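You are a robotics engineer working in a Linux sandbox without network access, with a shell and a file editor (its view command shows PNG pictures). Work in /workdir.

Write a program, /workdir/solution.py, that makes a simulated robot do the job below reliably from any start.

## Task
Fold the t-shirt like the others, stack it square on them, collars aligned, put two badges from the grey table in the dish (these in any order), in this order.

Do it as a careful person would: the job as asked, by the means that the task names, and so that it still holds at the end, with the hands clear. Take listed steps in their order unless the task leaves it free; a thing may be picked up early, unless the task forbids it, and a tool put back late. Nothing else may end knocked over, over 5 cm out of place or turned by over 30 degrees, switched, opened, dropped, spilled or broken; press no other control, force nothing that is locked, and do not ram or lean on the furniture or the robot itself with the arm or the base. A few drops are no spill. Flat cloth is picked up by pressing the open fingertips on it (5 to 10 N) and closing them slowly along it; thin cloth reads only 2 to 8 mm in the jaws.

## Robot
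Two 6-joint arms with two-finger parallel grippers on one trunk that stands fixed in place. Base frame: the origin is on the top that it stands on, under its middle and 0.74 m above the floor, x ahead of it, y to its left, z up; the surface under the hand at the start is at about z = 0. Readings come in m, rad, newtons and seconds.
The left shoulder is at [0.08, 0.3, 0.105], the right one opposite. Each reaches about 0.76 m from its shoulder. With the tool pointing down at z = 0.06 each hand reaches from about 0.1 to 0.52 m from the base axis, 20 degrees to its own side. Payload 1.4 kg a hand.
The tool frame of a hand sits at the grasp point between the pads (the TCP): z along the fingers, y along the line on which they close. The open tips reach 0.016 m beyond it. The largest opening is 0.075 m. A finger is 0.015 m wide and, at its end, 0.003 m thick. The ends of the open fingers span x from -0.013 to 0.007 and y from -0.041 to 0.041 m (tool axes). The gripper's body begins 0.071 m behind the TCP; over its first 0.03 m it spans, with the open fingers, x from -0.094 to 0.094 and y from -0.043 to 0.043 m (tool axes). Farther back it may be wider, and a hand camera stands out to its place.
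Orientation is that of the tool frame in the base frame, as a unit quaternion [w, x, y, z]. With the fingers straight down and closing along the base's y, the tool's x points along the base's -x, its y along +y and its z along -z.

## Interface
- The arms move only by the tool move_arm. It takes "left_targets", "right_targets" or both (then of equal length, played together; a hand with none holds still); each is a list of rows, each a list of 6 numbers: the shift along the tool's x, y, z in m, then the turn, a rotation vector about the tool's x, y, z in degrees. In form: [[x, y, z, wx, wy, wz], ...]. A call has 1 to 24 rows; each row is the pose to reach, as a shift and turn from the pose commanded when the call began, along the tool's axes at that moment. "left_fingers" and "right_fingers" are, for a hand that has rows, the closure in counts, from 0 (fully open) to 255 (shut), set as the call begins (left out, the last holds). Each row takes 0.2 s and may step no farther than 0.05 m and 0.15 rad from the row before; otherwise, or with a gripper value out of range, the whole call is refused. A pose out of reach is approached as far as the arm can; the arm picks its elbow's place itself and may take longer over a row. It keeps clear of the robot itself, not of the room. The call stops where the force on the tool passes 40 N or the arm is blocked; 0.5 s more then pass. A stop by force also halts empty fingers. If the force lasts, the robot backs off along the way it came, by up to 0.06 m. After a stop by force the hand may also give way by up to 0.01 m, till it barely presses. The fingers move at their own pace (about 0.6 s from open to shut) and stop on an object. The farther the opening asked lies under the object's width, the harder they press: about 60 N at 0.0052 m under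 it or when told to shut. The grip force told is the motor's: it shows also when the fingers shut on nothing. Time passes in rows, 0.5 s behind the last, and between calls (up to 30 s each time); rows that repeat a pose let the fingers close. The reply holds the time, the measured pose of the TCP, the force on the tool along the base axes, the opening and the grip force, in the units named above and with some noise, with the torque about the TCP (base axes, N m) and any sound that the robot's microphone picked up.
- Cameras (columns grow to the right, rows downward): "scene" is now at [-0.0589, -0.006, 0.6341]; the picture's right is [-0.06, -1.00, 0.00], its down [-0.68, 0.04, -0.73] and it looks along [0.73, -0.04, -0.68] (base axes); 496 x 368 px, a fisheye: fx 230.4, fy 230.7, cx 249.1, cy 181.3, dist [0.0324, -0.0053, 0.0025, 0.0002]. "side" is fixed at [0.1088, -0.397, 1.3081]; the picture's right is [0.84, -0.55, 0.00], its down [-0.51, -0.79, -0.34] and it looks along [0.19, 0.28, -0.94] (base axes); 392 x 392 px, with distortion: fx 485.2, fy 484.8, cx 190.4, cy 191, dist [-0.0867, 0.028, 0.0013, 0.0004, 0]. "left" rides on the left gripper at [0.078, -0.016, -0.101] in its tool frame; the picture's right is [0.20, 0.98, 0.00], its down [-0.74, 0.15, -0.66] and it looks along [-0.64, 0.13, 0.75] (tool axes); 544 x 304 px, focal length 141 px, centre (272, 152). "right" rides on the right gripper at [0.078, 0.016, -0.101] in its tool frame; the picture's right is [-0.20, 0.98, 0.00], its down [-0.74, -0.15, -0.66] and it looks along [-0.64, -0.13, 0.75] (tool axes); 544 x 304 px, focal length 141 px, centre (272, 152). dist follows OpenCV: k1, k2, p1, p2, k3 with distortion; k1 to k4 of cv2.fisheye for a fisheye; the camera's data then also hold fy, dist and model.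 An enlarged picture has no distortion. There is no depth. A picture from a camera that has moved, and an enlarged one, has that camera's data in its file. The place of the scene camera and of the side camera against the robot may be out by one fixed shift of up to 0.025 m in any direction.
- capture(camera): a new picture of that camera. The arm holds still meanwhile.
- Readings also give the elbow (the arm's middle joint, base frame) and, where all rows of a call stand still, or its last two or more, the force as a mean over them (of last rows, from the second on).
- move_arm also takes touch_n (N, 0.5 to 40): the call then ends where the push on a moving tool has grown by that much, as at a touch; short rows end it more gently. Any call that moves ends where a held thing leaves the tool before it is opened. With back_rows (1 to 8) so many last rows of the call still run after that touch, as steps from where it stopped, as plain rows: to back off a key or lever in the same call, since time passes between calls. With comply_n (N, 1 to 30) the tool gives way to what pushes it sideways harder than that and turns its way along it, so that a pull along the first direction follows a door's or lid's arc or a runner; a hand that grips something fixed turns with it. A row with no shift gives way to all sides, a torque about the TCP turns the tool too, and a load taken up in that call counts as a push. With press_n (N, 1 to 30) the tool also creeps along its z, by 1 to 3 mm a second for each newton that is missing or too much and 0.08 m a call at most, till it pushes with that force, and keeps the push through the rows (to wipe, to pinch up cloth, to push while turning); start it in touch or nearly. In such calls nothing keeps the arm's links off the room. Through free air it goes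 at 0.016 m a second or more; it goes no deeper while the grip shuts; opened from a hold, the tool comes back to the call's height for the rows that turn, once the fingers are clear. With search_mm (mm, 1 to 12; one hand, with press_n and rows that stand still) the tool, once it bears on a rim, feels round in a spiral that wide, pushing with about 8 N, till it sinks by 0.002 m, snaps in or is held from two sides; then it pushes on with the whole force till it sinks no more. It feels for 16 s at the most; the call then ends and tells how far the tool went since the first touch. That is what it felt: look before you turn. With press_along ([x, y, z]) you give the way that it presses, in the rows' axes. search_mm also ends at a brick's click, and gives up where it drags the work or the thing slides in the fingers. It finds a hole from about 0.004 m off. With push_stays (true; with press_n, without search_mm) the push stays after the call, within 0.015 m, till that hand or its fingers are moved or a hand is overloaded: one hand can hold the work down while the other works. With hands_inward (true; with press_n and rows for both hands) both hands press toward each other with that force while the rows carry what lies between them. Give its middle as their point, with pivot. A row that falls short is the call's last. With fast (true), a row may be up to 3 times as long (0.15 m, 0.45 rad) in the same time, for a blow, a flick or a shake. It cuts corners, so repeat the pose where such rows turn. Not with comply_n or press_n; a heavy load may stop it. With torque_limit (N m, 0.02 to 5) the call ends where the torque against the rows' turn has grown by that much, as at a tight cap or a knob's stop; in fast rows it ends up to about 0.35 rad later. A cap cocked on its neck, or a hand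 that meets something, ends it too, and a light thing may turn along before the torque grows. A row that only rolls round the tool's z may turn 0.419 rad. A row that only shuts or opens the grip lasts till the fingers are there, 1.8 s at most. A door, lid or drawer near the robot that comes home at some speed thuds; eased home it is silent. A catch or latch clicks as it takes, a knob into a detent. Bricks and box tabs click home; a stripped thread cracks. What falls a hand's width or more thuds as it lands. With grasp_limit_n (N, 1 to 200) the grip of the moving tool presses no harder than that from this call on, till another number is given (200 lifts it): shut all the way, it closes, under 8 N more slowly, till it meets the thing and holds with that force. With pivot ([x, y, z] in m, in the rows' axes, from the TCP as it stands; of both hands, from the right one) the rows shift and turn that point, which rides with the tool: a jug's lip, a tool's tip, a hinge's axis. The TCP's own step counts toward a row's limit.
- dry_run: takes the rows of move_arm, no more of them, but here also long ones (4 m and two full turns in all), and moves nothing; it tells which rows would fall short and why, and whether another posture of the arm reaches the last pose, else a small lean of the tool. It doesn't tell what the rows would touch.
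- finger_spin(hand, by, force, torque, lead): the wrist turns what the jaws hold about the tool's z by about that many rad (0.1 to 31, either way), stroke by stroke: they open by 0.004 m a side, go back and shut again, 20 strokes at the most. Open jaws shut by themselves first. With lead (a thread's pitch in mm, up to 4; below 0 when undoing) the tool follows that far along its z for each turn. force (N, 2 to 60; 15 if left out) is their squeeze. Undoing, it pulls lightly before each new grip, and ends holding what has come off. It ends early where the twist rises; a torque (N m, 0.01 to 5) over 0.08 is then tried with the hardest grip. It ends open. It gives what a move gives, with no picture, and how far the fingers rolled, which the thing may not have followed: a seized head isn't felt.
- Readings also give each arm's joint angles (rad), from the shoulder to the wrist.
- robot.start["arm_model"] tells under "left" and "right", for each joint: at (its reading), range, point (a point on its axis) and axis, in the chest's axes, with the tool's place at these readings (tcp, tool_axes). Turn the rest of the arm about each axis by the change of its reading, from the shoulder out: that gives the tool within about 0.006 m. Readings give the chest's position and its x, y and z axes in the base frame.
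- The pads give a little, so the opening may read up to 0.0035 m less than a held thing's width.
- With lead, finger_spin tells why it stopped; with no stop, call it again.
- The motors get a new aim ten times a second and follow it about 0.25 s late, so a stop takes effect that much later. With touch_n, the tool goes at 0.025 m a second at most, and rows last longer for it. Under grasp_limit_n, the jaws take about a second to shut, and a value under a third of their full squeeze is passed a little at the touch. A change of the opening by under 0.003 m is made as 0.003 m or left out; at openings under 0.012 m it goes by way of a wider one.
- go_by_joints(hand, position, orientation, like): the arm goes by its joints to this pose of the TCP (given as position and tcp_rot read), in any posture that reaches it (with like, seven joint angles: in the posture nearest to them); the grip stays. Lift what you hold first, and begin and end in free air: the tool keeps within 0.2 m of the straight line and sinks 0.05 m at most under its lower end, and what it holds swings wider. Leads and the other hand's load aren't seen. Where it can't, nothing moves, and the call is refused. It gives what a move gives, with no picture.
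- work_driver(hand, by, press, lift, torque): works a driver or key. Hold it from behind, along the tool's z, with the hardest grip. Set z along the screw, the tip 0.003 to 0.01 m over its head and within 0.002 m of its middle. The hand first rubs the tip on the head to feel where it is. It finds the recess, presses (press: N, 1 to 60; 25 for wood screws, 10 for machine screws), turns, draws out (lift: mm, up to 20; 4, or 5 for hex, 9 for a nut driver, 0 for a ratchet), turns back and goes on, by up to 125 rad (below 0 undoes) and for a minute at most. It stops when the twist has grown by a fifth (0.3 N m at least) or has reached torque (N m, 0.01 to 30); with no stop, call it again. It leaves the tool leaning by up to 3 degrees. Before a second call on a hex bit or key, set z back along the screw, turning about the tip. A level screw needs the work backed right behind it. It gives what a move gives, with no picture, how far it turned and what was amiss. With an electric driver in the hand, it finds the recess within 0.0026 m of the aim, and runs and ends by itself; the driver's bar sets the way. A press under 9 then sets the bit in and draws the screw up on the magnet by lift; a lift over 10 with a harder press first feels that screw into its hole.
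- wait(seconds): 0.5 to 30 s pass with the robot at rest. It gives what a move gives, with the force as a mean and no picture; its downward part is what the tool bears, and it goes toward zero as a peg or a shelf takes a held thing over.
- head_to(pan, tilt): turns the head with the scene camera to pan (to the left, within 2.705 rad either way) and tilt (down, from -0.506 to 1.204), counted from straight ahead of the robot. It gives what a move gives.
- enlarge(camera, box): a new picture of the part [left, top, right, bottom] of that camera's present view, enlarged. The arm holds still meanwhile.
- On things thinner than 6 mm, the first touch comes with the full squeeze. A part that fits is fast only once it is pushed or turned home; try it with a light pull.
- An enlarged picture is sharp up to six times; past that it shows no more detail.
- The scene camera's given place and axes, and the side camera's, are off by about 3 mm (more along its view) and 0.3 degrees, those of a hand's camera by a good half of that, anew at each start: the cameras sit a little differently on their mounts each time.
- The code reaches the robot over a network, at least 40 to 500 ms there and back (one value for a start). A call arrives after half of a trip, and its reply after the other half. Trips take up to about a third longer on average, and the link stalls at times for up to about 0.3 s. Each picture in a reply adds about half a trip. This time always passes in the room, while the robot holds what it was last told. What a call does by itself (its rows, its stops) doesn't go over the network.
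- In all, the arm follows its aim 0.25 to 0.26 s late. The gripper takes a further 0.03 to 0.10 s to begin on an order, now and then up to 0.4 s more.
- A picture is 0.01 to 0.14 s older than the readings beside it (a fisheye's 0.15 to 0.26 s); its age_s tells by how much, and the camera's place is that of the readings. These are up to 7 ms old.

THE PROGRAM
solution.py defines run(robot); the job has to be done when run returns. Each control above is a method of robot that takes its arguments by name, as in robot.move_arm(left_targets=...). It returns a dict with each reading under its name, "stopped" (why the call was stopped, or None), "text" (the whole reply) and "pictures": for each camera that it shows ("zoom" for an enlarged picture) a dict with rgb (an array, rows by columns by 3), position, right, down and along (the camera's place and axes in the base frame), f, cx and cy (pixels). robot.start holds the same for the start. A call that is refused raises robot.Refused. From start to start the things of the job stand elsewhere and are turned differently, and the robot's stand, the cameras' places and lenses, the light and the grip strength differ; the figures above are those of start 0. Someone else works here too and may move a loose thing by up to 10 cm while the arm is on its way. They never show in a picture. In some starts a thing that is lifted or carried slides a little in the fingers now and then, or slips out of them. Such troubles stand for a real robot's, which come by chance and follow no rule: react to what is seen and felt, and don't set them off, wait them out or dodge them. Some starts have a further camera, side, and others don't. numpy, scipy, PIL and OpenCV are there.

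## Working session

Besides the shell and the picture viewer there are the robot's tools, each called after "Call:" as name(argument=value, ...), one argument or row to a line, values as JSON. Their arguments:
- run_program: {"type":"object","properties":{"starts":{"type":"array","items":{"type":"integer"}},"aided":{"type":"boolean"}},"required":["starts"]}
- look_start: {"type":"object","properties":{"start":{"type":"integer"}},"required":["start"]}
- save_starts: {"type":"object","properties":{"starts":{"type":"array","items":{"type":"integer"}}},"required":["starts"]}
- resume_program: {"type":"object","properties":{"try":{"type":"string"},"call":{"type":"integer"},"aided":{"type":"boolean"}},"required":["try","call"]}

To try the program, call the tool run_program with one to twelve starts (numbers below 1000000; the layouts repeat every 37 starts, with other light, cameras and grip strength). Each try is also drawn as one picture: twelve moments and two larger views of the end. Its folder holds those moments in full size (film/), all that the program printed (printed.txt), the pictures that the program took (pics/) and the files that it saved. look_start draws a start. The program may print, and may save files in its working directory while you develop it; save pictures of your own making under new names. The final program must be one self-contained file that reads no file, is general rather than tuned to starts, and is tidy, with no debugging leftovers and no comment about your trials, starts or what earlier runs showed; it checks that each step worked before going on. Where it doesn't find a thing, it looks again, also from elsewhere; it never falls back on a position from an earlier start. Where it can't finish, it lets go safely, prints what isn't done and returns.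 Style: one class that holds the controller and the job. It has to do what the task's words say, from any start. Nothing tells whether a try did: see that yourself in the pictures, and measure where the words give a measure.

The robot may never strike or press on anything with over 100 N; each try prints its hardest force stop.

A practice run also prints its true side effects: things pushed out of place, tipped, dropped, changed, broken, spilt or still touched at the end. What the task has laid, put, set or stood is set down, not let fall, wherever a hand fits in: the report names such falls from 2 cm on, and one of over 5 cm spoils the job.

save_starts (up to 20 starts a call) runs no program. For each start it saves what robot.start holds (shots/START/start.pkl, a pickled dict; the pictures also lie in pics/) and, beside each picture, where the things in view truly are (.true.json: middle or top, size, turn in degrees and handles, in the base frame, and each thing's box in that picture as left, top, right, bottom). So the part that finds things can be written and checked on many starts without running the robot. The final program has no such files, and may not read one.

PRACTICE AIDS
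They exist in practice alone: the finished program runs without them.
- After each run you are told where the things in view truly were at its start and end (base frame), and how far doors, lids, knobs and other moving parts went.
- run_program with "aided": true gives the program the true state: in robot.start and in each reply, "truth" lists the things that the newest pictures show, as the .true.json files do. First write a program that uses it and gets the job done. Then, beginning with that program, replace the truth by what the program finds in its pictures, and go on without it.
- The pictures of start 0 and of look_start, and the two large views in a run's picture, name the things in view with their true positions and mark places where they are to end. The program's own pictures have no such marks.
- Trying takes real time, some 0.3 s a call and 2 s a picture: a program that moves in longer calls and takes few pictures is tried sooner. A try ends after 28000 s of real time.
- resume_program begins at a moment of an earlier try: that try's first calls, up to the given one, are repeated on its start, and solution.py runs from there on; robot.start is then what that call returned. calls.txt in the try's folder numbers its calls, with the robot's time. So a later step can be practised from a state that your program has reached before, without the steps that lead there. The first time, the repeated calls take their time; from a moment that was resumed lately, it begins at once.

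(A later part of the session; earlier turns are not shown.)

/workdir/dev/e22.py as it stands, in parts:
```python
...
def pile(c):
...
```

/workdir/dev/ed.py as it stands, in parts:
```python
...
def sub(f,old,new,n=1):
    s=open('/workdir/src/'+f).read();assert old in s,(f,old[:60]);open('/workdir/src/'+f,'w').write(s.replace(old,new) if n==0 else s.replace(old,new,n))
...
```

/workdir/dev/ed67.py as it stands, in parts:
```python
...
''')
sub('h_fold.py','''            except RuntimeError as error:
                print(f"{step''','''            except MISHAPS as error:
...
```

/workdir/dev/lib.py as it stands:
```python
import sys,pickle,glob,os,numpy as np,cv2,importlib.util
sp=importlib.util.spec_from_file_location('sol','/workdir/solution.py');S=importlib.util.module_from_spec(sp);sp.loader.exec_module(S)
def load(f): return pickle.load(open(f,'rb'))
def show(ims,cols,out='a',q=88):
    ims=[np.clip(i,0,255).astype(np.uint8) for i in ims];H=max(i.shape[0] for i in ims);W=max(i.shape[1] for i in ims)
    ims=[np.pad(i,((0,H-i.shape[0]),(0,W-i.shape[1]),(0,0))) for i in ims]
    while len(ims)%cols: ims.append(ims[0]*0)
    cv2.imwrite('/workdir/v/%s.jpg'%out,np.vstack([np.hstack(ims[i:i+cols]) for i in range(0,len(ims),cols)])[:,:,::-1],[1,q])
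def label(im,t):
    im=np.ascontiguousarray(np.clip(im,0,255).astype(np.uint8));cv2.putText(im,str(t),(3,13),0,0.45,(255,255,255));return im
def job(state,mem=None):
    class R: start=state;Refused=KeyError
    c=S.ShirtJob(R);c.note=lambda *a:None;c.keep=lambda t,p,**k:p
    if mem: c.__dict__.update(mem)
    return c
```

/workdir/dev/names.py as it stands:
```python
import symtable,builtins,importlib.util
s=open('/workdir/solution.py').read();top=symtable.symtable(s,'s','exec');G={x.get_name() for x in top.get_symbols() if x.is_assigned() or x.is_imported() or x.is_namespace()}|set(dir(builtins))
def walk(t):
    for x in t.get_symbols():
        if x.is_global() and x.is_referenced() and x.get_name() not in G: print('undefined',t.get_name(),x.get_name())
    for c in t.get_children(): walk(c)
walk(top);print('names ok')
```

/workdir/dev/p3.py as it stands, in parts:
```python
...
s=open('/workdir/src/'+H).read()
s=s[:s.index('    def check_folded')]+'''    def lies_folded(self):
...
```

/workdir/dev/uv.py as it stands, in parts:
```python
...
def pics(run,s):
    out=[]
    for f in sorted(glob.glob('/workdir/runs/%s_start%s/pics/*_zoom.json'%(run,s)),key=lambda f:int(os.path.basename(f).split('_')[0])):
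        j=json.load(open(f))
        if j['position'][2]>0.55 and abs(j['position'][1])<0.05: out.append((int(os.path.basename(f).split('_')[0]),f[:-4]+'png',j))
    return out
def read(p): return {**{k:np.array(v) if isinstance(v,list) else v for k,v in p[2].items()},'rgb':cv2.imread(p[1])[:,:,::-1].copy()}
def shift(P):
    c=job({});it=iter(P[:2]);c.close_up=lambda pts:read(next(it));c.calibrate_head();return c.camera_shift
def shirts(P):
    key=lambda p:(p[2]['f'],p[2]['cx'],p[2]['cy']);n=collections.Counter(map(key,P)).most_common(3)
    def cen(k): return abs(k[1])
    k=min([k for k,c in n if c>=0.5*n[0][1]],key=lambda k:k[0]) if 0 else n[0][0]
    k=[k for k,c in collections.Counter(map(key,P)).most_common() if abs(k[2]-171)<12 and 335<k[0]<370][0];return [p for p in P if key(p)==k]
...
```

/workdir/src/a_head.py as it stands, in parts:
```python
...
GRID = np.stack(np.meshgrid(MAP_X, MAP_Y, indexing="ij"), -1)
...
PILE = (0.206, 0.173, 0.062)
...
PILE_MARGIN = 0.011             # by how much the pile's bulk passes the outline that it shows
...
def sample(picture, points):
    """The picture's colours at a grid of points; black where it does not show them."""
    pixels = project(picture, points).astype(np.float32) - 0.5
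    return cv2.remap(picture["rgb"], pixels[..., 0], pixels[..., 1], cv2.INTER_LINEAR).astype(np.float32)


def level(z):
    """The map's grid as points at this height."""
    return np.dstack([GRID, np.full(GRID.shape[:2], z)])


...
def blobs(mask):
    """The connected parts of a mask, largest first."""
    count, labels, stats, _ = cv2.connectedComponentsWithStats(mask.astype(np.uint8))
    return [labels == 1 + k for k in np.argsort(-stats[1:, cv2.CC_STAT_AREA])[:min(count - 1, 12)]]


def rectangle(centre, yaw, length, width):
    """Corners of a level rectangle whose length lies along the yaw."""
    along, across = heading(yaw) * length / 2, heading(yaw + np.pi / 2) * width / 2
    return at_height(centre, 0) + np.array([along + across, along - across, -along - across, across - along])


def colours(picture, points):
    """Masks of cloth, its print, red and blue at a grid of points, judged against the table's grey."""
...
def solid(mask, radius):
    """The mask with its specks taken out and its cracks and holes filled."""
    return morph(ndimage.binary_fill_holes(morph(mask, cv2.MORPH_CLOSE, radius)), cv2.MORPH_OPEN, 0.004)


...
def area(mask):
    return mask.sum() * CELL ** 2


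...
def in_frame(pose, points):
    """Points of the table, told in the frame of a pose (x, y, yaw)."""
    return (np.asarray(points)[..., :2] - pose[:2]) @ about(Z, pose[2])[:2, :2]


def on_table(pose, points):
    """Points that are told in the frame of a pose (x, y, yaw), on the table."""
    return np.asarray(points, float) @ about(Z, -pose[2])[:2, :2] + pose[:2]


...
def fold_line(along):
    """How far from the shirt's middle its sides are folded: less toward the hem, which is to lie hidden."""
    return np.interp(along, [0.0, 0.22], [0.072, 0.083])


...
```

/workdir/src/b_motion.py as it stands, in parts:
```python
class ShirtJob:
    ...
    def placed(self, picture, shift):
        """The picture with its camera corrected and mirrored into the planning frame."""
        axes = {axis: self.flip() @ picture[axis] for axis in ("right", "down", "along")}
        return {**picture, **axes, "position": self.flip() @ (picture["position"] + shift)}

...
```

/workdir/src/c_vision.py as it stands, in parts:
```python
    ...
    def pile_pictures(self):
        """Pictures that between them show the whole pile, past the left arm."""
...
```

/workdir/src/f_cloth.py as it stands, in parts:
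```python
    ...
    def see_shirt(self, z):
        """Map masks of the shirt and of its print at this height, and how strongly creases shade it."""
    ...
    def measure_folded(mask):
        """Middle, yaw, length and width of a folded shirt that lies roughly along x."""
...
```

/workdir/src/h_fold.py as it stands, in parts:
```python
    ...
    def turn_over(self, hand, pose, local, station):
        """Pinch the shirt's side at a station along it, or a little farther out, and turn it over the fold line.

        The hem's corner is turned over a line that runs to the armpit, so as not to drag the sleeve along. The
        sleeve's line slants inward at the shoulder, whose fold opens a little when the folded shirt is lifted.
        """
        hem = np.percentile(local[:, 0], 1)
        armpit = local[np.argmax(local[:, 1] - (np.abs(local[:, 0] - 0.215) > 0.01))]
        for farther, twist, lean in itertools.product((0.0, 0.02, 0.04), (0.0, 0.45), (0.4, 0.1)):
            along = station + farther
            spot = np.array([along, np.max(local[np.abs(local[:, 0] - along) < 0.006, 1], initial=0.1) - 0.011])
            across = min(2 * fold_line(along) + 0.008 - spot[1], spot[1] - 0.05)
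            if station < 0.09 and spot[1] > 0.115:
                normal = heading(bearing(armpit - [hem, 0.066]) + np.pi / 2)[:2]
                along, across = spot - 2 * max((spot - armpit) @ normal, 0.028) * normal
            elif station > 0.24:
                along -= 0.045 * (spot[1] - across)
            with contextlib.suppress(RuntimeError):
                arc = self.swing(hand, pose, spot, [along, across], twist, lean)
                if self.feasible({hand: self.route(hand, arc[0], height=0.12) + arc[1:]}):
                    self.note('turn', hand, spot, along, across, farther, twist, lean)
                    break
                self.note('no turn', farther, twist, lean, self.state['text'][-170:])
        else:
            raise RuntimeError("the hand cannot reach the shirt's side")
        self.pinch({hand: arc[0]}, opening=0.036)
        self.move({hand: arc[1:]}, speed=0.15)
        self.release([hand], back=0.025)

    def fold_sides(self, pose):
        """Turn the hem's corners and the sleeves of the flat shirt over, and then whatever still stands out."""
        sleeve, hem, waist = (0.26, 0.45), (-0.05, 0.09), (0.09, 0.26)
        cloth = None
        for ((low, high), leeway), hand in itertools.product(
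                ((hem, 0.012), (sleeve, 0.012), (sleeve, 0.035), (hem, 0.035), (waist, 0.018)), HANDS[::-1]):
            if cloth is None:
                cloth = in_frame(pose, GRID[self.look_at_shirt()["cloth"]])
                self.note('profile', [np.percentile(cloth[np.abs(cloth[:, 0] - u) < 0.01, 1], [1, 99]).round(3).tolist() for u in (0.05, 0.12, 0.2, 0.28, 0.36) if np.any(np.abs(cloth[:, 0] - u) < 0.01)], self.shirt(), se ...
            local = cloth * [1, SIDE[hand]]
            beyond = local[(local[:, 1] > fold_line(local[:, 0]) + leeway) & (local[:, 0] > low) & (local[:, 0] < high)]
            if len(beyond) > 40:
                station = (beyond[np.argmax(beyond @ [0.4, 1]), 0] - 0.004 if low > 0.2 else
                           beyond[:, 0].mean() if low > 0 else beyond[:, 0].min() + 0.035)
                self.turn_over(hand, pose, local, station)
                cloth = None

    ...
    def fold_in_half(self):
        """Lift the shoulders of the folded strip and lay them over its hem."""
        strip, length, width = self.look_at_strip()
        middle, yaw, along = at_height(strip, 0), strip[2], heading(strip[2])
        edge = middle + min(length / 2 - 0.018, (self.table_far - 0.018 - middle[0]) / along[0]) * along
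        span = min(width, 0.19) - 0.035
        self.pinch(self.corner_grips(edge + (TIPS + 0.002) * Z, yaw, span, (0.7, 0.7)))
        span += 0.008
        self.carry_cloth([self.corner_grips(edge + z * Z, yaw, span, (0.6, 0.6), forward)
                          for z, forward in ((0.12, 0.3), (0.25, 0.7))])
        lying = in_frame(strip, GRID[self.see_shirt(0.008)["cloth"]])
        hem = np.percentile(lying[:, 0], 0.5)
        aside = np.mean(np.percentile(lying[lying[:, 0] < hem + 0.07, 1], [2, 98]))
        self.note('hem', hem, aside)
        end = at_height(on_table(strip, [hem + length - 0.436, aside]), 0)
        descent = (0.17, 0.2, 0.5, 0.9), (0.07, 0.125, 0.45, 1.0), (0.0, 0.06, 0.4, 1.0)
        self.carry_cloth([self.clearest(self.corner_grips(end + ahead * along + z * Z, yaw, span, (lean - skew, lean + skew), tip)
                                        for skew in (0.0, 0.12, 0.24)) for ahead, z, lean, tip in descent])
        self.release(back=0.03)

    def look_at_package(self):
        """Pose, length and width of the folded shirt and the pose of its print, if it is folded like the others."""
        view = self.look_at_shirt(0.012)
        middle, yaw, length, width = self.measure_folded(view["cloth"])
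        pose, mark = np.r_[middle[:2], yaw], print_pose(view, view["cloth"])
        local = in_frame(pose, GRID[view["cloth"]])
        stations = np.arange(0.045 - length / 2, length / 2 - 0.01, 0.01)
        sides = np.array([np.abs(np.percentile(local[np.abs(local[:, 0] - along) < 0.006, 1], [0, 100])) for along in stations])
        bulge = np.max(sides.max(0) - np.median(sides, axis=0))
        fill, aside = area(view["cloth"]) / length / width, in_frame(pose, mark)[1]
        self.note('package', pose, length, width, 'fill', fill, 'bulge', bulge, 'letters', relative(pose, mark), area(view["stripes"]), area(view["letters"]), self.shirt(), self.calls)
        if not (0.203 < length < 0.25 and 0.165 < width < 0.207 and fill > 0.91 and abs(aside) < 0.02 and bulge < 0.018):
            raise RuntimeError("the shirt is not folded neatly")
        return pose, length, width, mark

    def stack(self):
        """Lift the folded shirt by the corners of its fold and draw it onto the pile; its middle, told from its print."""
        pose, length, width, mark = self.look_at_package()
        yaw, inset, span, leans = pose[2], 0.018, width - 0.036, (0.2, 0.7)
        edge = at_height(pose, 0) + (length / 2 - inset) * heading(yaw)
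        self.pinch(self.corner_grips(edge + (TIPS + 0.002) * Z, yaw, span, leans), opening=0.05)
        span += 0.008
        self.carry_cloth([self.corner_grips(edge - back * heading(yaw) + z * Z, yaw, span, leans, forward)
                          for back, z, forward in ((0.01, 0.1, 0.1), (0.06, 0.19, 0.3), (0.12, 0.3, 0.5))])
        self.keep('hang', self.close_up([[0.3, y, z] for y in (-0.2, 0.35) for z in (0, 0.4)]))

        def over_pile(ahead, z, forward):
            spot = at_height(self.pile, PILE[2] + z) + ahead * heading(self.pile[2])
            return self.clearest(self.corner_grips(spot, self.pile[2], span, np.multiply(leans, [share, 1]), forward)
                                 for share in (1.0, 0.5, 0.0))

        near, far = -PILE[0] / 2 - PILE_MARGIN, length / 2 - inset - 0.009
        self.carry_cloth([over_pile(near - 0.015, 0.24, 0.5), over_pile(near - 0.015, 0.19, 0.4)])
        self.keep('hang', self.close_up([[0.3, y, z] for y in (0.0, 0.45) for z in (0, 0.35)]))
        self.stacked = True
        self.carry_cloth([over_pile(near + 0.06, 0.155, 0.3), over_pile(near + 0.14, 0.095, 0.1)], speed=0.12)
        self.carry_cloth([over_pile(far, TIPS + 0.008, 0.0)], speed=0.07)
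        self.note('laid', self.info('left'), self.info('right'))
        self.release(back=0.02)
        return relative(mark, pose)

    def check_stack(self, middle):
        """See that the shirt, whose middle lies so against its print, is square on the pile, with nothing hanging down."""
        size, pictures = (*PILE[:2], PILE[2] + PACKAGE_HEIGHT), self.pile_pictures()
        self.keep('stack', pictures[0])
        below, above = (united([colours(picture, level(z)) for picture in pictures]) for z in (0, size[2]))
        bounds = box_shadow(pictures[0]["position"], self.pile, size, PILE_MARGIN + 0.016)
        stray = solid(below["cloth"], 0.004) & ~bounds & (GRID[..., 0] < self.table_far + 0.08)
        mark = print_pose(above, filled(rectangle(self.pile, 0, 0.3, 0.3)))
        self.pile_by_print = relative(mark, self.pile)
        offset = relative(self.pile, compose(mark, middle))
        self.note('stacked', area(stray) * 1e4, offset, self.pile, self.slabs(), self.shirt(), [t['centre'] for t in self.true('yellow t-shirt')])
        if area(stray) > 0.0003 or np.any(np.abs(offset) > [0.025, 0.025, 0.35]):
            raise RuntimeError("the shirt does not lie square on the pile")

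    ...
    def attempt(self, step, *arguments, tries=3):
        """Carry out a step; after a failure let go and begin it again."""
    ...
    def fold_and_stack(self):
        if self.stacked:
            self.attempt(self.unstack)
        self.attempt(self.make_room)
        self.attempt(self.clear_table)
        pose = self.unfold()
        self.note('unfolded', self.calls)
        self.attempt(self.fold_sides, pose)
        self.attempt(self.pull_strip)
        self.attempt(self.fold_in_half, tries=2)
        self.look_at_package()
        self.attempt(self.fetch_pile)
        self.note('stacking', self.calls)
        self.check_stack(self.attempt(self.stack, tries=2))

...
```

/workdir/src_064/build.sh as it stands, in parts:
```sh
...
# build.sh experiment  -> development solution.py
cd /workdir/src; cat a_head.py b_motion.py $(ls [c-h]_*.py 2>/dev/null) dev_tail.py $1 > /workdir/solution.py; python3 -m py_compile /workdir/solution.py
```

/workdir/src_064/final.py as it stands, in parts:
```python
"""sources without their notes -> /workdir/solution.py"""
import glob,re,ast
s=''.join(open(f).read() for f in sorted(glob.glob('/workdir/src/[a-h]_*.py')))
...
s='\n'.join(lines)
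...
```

View /workdir/v/a.jpg

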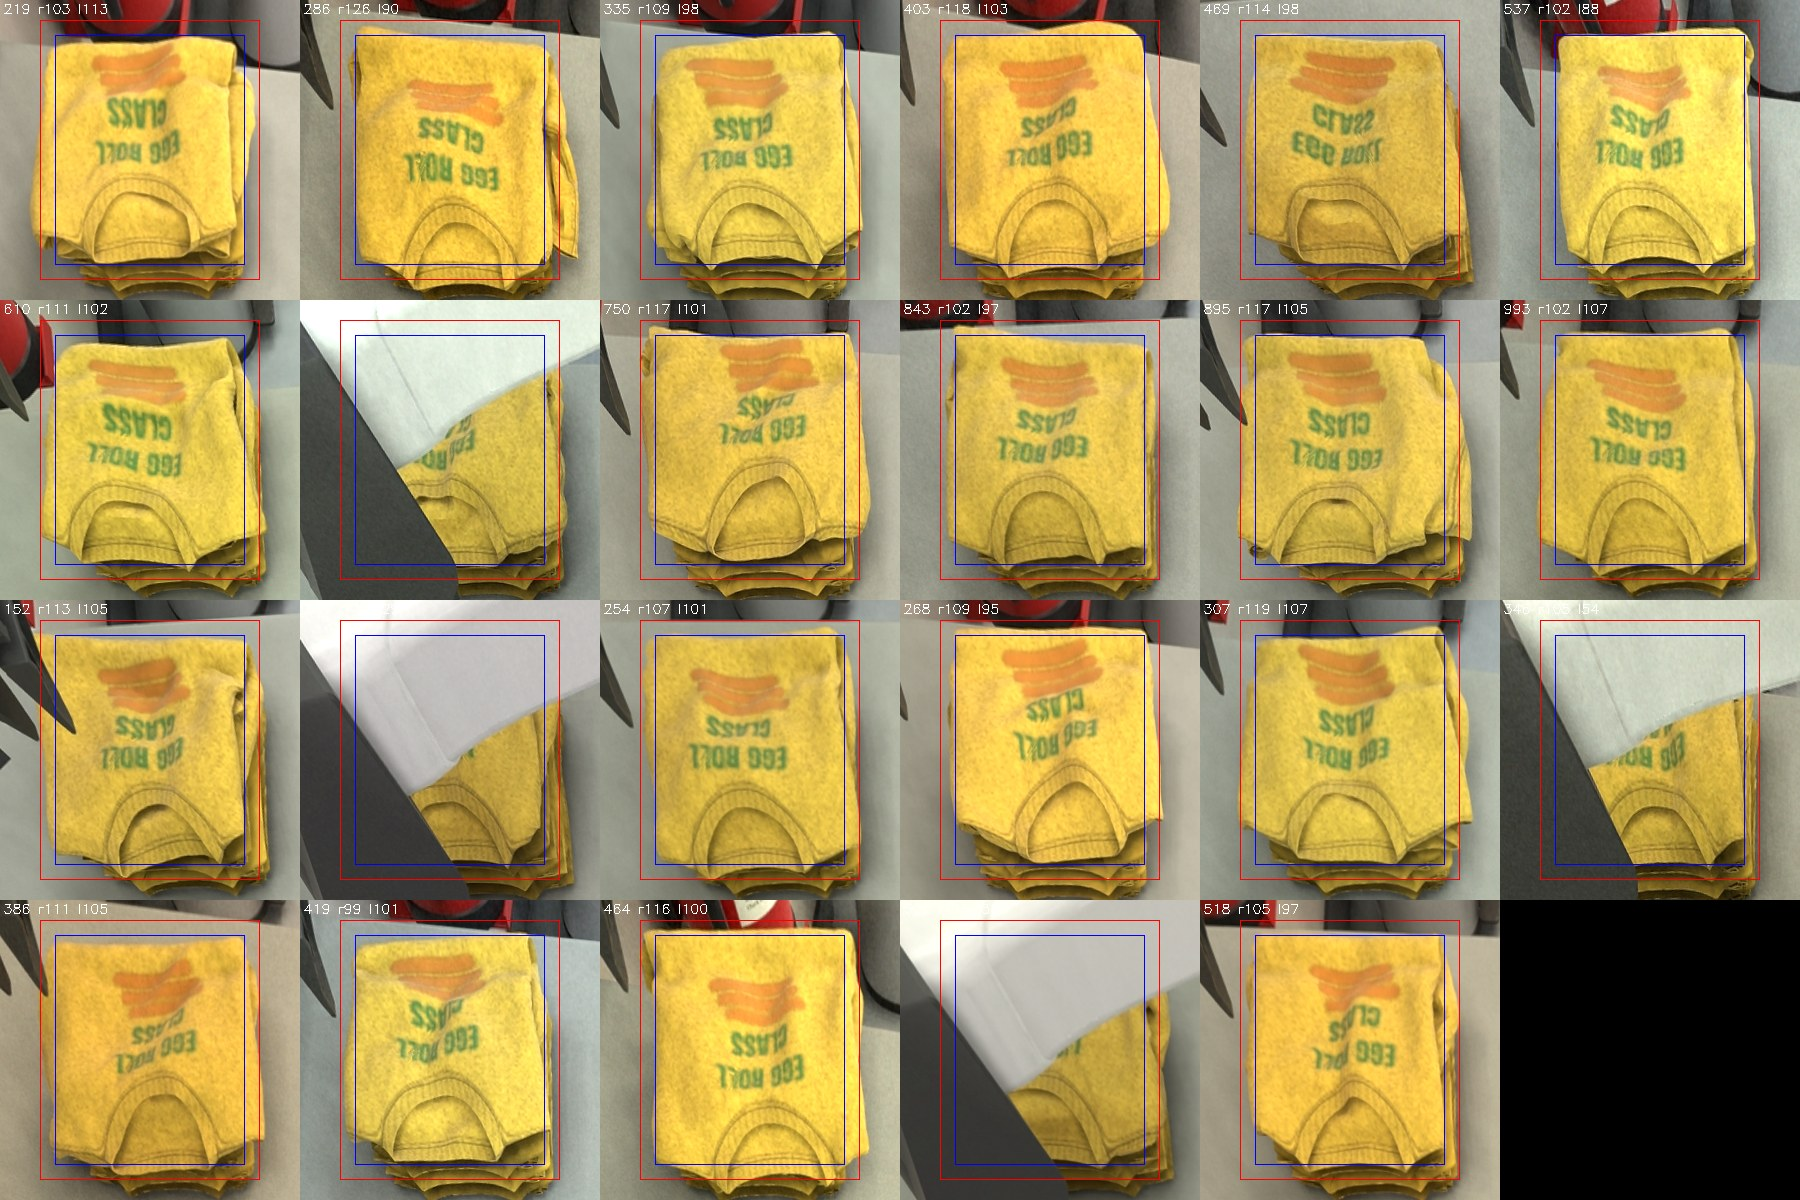

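```bash
cd /workdir/dev && cat > ts.py <<'EOF'
from uv import *
L=[('065',s) for s in(219,286,335,403,469,537,610,688,750,843,895,993)]+[('064',s) for s in(152,211,254,268,307,346,386,419,464,502,518)]
R=[];ims=[]
r=0.001;g=np.stack(np.meshgrid(np.arange(0.15,-0.15,-r),np.arange(0.15,-0.15,-r),indexing='ij'),-1)
def prof(loc,sts,side): return np.array([np.max(side*loc[np.abs(loc[:,0]-t)<0.015,1]) for t in sts])
for a in L:
    AA,(pile,q)=load('/tmp/st_%s_%s.pkl'%a);pic=AA[0];out={}
    for z in (0.066,0.082):
        P=S.level(z);M=S.colours(pic,P);red=S.sample(pic,P)[...,0];loc=S.in_frame(pile,S.GRID)
        core=(np.abs(loc)<0.07).all(-1)&M['cloth']
        lit=S.solid(M['cloth']&(red>0.78*np.median(red[core])),0.004)&(np.abs(loc)<0.16).all(-1)
        out[z]=loc[S.blobs(lit)[0]]
    sts=(0.08,0.0,-0.07);ri,le=prof(out[0.066],sts,-1),prof(out[0.082],sts,1)
    P=pics(*a);c=job({});c.mirror=-1 if a[1]%37 in(21,25,26) else 1;pk=c.placed(read(shirts(P)[-1]),shift(P))
    c.pile=pile;c.table_far=0.62;c.close_up=lambda pts:pk;c.middle=0
    v=c.see_shirt(0.012);mid,yaw,l,w=c.measure_folded(v['cloth']);pose=np.r_[mid[:2],yaw];loc=S.in_frame(pose,S.GRID[v['cloth']])
    pre=prof(loc,sts,1)+prof(loc,sts,-1)
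    R.append(np.r_[w,l,pre,ri+le,ri,le]);print(a[1],'w%.0f l%.0f'%(w*1e3,l*1e3),'pre',(pre*1e3).round(),'post',((ri+le)*1e3).round(),'right',(ri*1e3).round(),'left',(le*1e3).round())
    im=S.sample(pk,np.dstack([S.on_table(pose,g.reshape(-1,2)).reshape(g.shape),np.full(g.shape[:2],0.012)]));im=label(im*(150/max(np.median(im),40)),a[1])
    cv2.rectangle(im,(int((0.15-0.0945)/r),int((0.15-0.1145)/r)),(int((0.15+0.0945)/r),int((0.15+0.1145)/r)),(0,0,255),1);ims.append(im)
R=np.array(R)*1e3;print(R.mean(0).round(),R.std(0).round(1),sep='\n')
print('slope shoulder',np.polyfit(R[:,4],R[:,7],1),np.corrcoef(R[:,4],R[:,7])[0,1],'fold',np.polyfit(R[:,2],R[:,5],1),'mid',np.polyfit(R[:,3],R[:,6],1))
show(ims,6,'a')
EOF
python3 ts.py
```

```text
219 w197 l219 pre [199. 200. 179.] post [199. 205. 206.] right [100.  96.  92.] left [ 99. 108. 114.]
286 w187 l228 pre [201. 176. 169.] post [193. 212. 214.] right [106. 122. 125.] left [87. 89. 88.]
335 w185 l213 pre [184. 190. 161.] post [181. 193. 207.] right [ 96. 107. 109.] left [85. 86. 98.]
403 w196 l236 pre [196. 199. 189.] post [198. 211. 215.] right [ 96. 113. 118.] left [103.  97.  97.]
469 w183 l220 pre [186. 186. 166.] post [185. 202. 210.] right [ 95. 105. 114.] left [90. 98. 96.]
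537 w178 l224 pre [180. 178. 166.] post [183. 184. 187.] right [ 96.  97. 102.] left [86. 87. 84.]
610 w175 l220 pre [180. 176. 166.] post [184. 200. 214.] right [ 96. 101. 111.] left [ 88.  99. 102.]
688 w194 l229 pre [201. 193. 177.] post [186. 204. 210.] right [107. 109. 113.] left [79. 95. 97.]
750 w202 l218 pre [214. 192. 178.] post [208. 211. 209.] right [106. 113. 114.] left [102.  98.  95.]
843 w186 l222 pre [192. 182. 170.] post [191. 197. 199.] right [100. 100. 102.] left [92. 97. 97.]
895 w206 l220 pre [203. 214. 186.] post [199. 217. 222.] right [100. 116. 117.] left [ 99. 101. 105.]
993 w184 l234 pre [185. 187. 166.] post [187. 207. 209.] right [ 96. 101. 102.] left [ 91. 105. 107.]
152 w201 l222 pre [216. 188. 168.] post [210. 206. 204.] right [106. 105. 109.] left [105. 101.  95.]
211 w189 l228 pre [193. 188. 168.] post [172. 194. 206.] right [108. 101. 113.] left [63. 93. 93.]
254 w192 l233 pre [196. 193. 172.] post [196. 200. 194.] right [ 97. 101. 107.] left [99. 99. 87.]
268 w192 l224 pre [195. 196. 177.] post [194. 199. 199.] right [100. 107. 108.] left [94. 93. 91.]
307 w200 l216 pre [196. 198. 204.] post [196. 217. 226.] right [106. 114. 119.] left [ 90. 103. 107.]
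346 w198 l231 pre [204. 194. 172.] post [200. 203. 198.] right [ 98. 103.  99.] left [101.  99.  99.]
386 w192 l224 pre [201. 189. 179.] post [202. 210. 203.] right [104. 107. 111.] left [ 98. 103.  92.]
419 w173 l224 pre [184. 172. 168.] post [178. 195. 199.] right [86. 96. 99.] left [92. 99. 99.]
464 w197 l238 pre [211. 182. 171.] post [203. 195. 207.] right [108. 107. 116.] left [95. 88. 92.]
502 w198 l226 pre [200. 200. 187.] post [184. 204. 200.] right [110. 113. 112.] left [74. 91. 88.]
518 w189 l233 pre [203. 178. 168.] post [194. 195. 194.] right [ 98. 100. 100.] left [96. 96. 93.]
[191. 225. 197. 189. 174. 192. 203. 206. 101. 106. 109.  92.  97.  97.]
[8.5 6.4 9.9 9.6 9.6 9.5 7.9 8.9 5.6 6.7 7.7 9.5 5.8 6.9]
slope shoulder [  0.47785589 122.43881178] 0.5152534793059453 fold [ 0.75675255 43.66069904] mid [  0.46805623 114.0587491 ]
```

View /workdir/v/a.jpg

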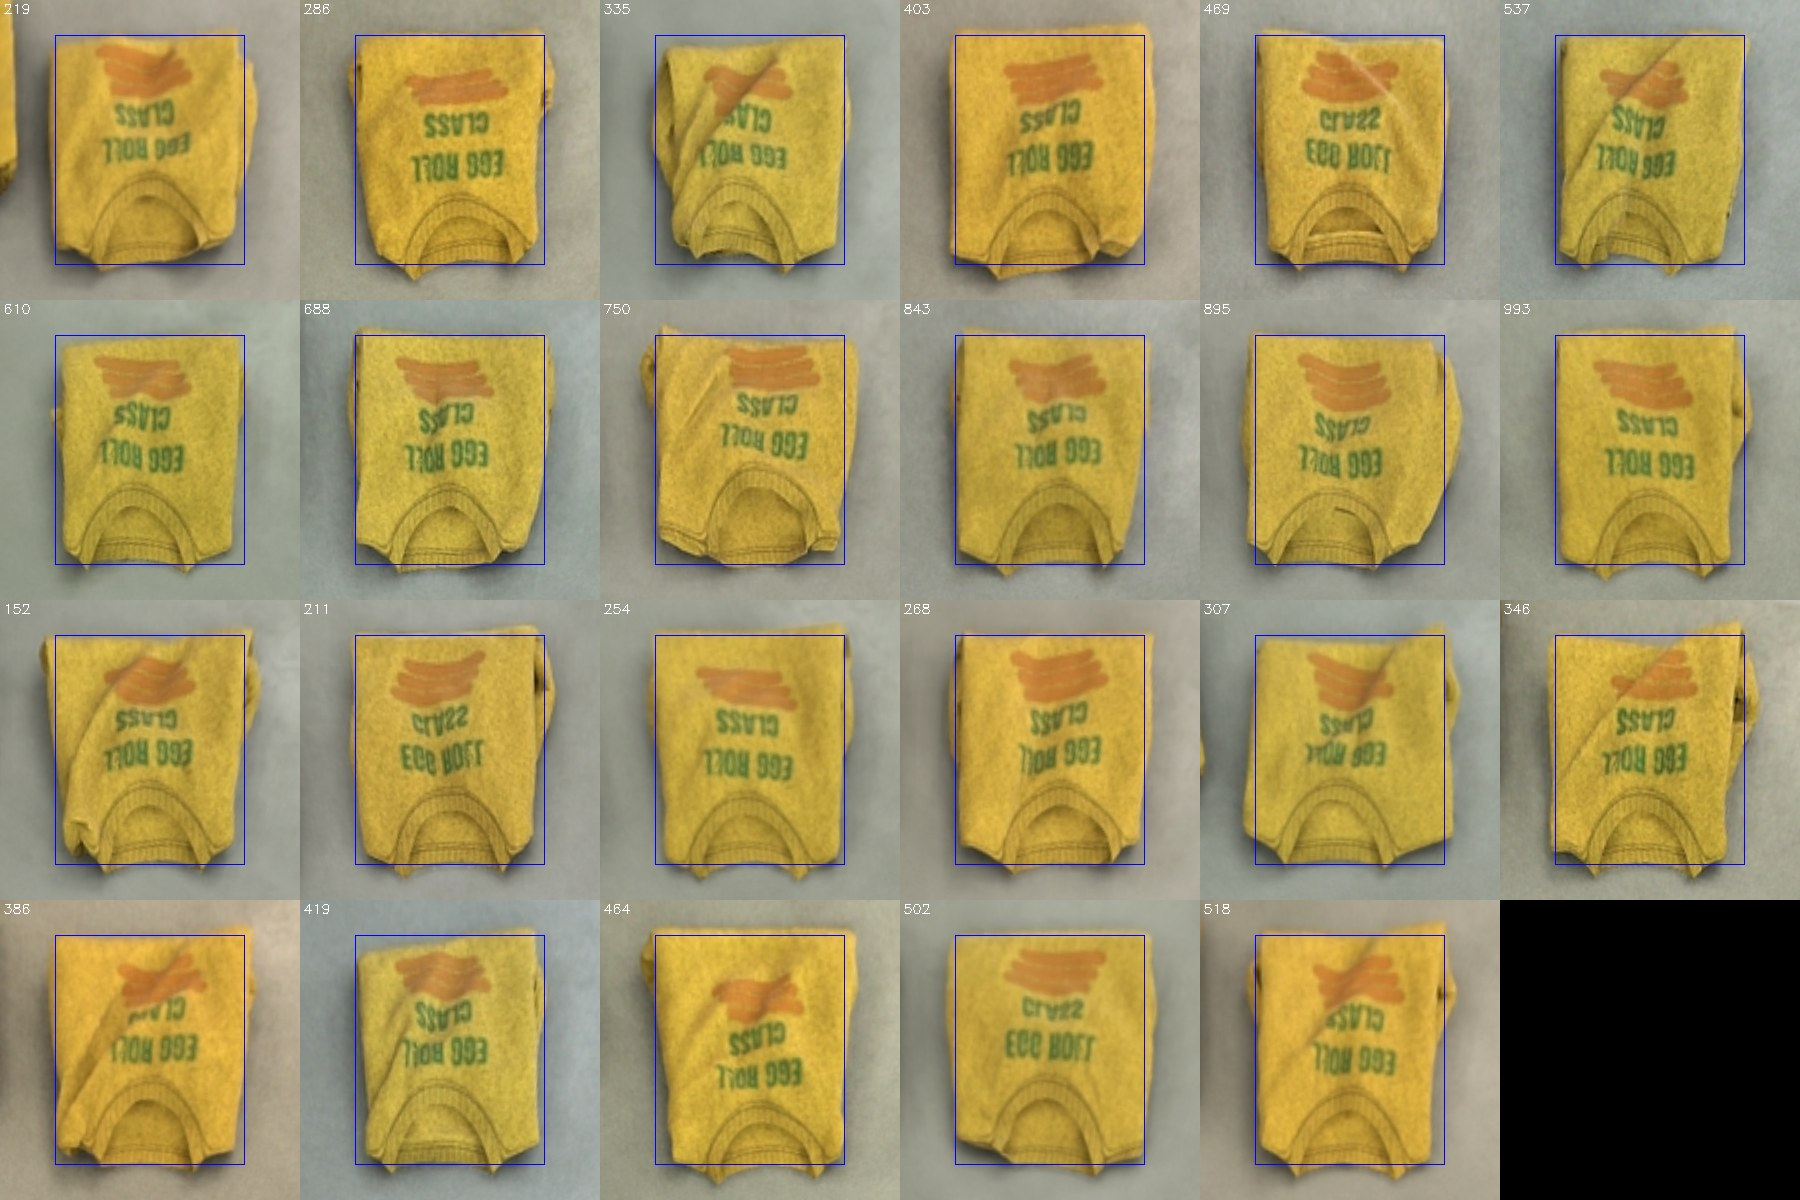

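```bash
cd /workdir && cp -r src src_065 && cat > /tmp/e5.py <<'EOF'
import sys; sys.path.insert(0,'/workdir/dev')
from ed import *
sub('a_head.py','[0.072, 0.083])','[0.072, 0.077])')
sub('h_fold.py','across = min(2 * fold_line(along) + 0.008 - spot[1], spot[1] - 0.05)','across = np.clip(2 * fold_line(along) + 0.008 - spot[1], -0.066, spot[1] - 0.05)')
sub('h_fold.py','(waist, 0.018)','(waist, 0.022)')
sub('h_fold.py','span = min(width, 0.19) - 0.035','span = np.clip(width, 0.17, 0.19) - 0.035')
sub('h_fold.py','0.018, width - 0.036, (0.2, 0.7)','0.018, max(width, 0.17) - 0.036, (0.2, 0.7)')
sub('h_fold.py','0.165 < width < 0.207','0.158 < width < 0.202')
sub('h_fold.py','''    def check_stack(self, middle):
        """See that the shirt, whose middle lies so against its print, is square on the pile, with nothing hanging down."""
''','''    def overhang(self, picture):
        """The area of cloth that stands out over the pile's sides, told from the sides themselves by its brightness."""
        along, across = np.moveaxis(in_frame(self.pile, GRID), -1, 0)
        total = 0.0
        for side, z in (-1, PILE[2] + 0.004), (1, PILE[2] + 0.02):
            cloth, light = colours(picture, level(z))["cloth"], sample(picture, level(z))[..., 0]
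            top = np.median(light[(np.abs(along) < 0.07) & (np.abs(across) < 0.07)])
            beside = (np.abs(along) < 0.14) & (side * across > PILE[1] / 2 + PILE_MARGIN + 0.015) & (side * across < 0.16)
            total += area(solid(cloth & (light > 0.78 * top), 0.004) & beside & (GRID[..., 1] > self.pile[1] - 0.15))
        return total

    def check_stack(self, middle, bare):
        """See that the shirt is square on the pile, with nothing standing out or hanging down.

        The shirt's middle is given against its print, and the overhang that the bare pile seemed to have.
        """
''')
sub('h_fold.py','''        if area(stray) > 0.0003 or np.any(''','''        if area(stray) > 0.0003 or self.overhang(pictures[0]) > bare + 0.0002 or np.any(''')
sub('h_fold.py','''        self.check_stack(self.attempt(self.stack, tries=2))''','''        bare = self.overhang(self.pile_pictures()[0])
        self.check_stack(self.attempt(self.stack, tries=2), bare)''')
EOF
python3 /tmp/e5.py && python3 src/final.py && cd dev && cat > tt.py <<'EOF'
from uv import *
import time
L=[('065',s) for s in(219,286,335,403,469,537,610,688,750,843,895,993)]+[('064',s) for s in(152,211,254,268,307,346,386,419,464,502,518)]
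for a in L:
    AA,(pile,q)=load('/tmp/st_%s_%s.pkl'%a)
    P=pics(*a);sh=shift(P);last=shirts(P)[-1][0];c=job({});c.mirror=-1 if a[1]%37 in(21,25,26) else 1;c.pile=pile
    B=[p for p in P if p[0]<last][-3:];B=[p for p in B if p[2]['f']==B[-1][2]['f']]
    t=time.time();print(a[1],'bare %.1f'%(1e4*c.overhang(c.placed(read(B[0]),sh))),'after %.1f'%(1e4*c.overhang(AA[0])),len(B),pile.round(2),'%.1fs'%(time.time()-t))
EOF
python3 tt.py
```

```text
219 bare 24.5 after 0.2 1 [0.38 0.2  0.11] 0.5s
286 bare 0.0 after 12.0 1 [0.38 0.26 0.12] 0.4s
335 bare 0.0 after 0.0 1 [0.41 0.25 0.12] 0.4s
403 bare 0.0 after 2.7 1 [0.4  0.24 0.22] 0.4s
469 bare 0.6 after 0.2 1 [ 0.4   0.25 -0.09] 0.4s
537 bare 0.0 after 0.0 1 [0.4  0.26 0.12] 0.4s
610 bare 0.0 after 0.0 1 [ 0.38  0.26 -0.09] 0.4s
688 bare 0.0 after 0.1 2 [0.38 0.31 0.  ] 0.4s
750 bare 0.0 after 1.7 1 [0.41 0.26 0.07] 0.4s
843 bare 0.0 after 0.0 1 [ 0.39  0.23 -0.05] 0.4s
895 bare 0.0 after 3.3 1 [ 0.39  0.28 -0.02] 0.4s
993 bare 0.0 after 0.0 1 [0.37 0.24 0.08] 0.4s
152 bare 0.1 after 0.1 1 [ 0.39  0.31 -0.07] 0.4s
211 bare 0.2 after 0.4 2 [0.38 0.34 0.01] 0.4s
254 bare 0.0 after 0.0 1 [0.39 0.26 0.  ] 0.4s
268 bare 0.0 after 0.0 1 [0.4  0.24 0.1 ] 0.5s
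307 bare 0.0 after 3.3 1 [0.38 0.24 0.12] 0.5s
346 bare 0.0 after 0.0 2 [0.4  0.32 0.13] 0.4s
386 bare 0.0 after 0.0 1 [0.37 0.27 0.13] 0.4s
419 bare 0.0 after 0.0 1 [0.39 0.26 0.1 ] 0.4s
464 bare 0.0 after 0.8 1 [0.38 0.25 0.18] 0.4s
502 bare 0.0 after 0.6 2 [ 0.38  0.32 -0.01] 0.4s
518 bare 0.0 after 0.0 1 [0.39 0.26 0.04] 0.4s
```

```bash
cd /workdir && cat > /tmp/e6.py <<'EOF'
import sys; sys.path.insert(0,'/workdir/dev')
from ed import *
sub('h_fold.py',' & beside & (GRID[..., 1] > self.pile[1] - 0.15))',' & beside)')
sub('h_fold.py','''    def check_stack(self, middle, bare):
        """See that the shirt is square on the pile, with nothing standing out or hanging down.

        The shirt's middle is given against its print, and the overhang that the bare pile seemed to have.
        """
''','''    def check_stack(self, middle):
        """See that the shirt, whose middle lies so against its print, is square on the pile, with nothing standing out."""
''')
sub('h_fold.py','> bare + 0.0002 or','> 0.00025 or')
sub('h_fold.py','''        bare = self.overhang(self.pile_pictures()[0])
        self.check_stack(self.attempt(self.stack, tries=2), bare)''','''        self.check_stack(self.attempt(self.stack, tries=2))''')
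EOF
python3 /tmp/e6.py && python3 src/final.py && python3 dev/names.py; awk 'length>130' solution.py; diff final_065.py solution.py; cd dev; python3 tt.py | awk '{printf "%s:%s ",$1,$5}'; python3 w6.py | grep -c STUCK; python3 w5.py | grep -c STUCK; cp ../solution.py ../final_066.py
```

```text
names ok
375c375
<     return np.interp(along, [0.0, 0.22], [0.072, 0.083])
---
>     return np.interp(along, [0.0, 0.22], [0.072, 0.077])
1696c1696
<             across = min(2 * fold_line(along) + 0.008 - spot[1], spot[1] - 0.05)
---
>             across = np.clip(2 * fold_line(along) + 0.008 - spot[1], -0.066, spot[1] - 0.05)
1717c1717
<                 ((hem, 0.012), (sleeve, 0.012), (sleeve, 0.035), (hem, 0.035), (waist, 0.018)), HANDS[::-1]):
---
>                 ((hem, 0.012), (sleeve, 0.012), (sleeve, 0.035), (hem, 0.035), (waist, 0.022)), HANDS[::-1]):
1750c1750
<         span = min(width, 0.19) - 0.035
---
>         span = np.clip(width, 0.17, 0.19) - 0.035
1774c1774
<         if not (0.203 < length < 0.25 and 0.165 < width < 0.207 and fill > 0.91 and abs(aside) < 0.02 and bulge < 0.018):
---
>         if not (0.203 < length < 0.25 and 0.158 < width < 0.202 and fill > 0.91 and abs(aside) < 0.02 and bulge < 0.018):
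1781c1781
<         yaw, inset, span, leans = pose[2], 0.018, width - 0.036, (0.2, 0.7)
---
>         yaw, inset, span, leans = pose[2], 0.018, max(width, 0.17) - 0.036, (0.2, 0.7)
1800a1801,1811
>     def overhang(self, picture):
>         """The area of cloth that stands out over the pile's sides, told from the sides themselves by its brightness."""
>         along, across = np.moveaxis(in_frame(self.pile, GRID), -1, 0)
>         total = 0.0
>         for side, z in (-1, PILE[2] + 0.004), (1, PILE[2] + 0.02):
>             cloth, light = colours(picture, level(z))["cloth"], sample(picture, level(z))[..., 0]
>             top = np.median(light[(np.abs(along) < 0.07) & (np.abs(across) < 0.07)])
>             beside = (np.abs(along) < 0.14) & (side * across > PILE[1] / 2 + PILE_MARGIN + 0.015) & (side * across < 0.16)
>             total += area(solid(cloth & (light > 0.78 * top), 0.004) & beside)
>         return total
> 
1802c1813
<         """See that the shirt, whose middle lies so against its print, is square on the pile, with nothing hanging down."""
---
>         """See that the shirt, whose middle lies so against its print, is square on the pile, with nothing standing out."""
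1810c1821
<         if area(stray) > 0.0003 or np.any(np.abs(offset) > [0.025, 0.025, 0.35]):
---
>         if area(stray) > 0.0003 or self.overhang(pictures[0]) > 0.00025 or np.any(np.abs(offset) > [0.025, 0.025, 0.35]):
219:0.2 286:12.0 335:0.0 403:2.7 469:0.2 537:0.0 610:0.0 688:0.1 750:1.7 843:0.0 895:3.3 993:0.0 152:0.1 211:0.4 254:0.0 268:0.0 307:3.3 346:0.0 386:0.0 419:0.0 464:0.8 502:0.6 518:0.0 0
0
```

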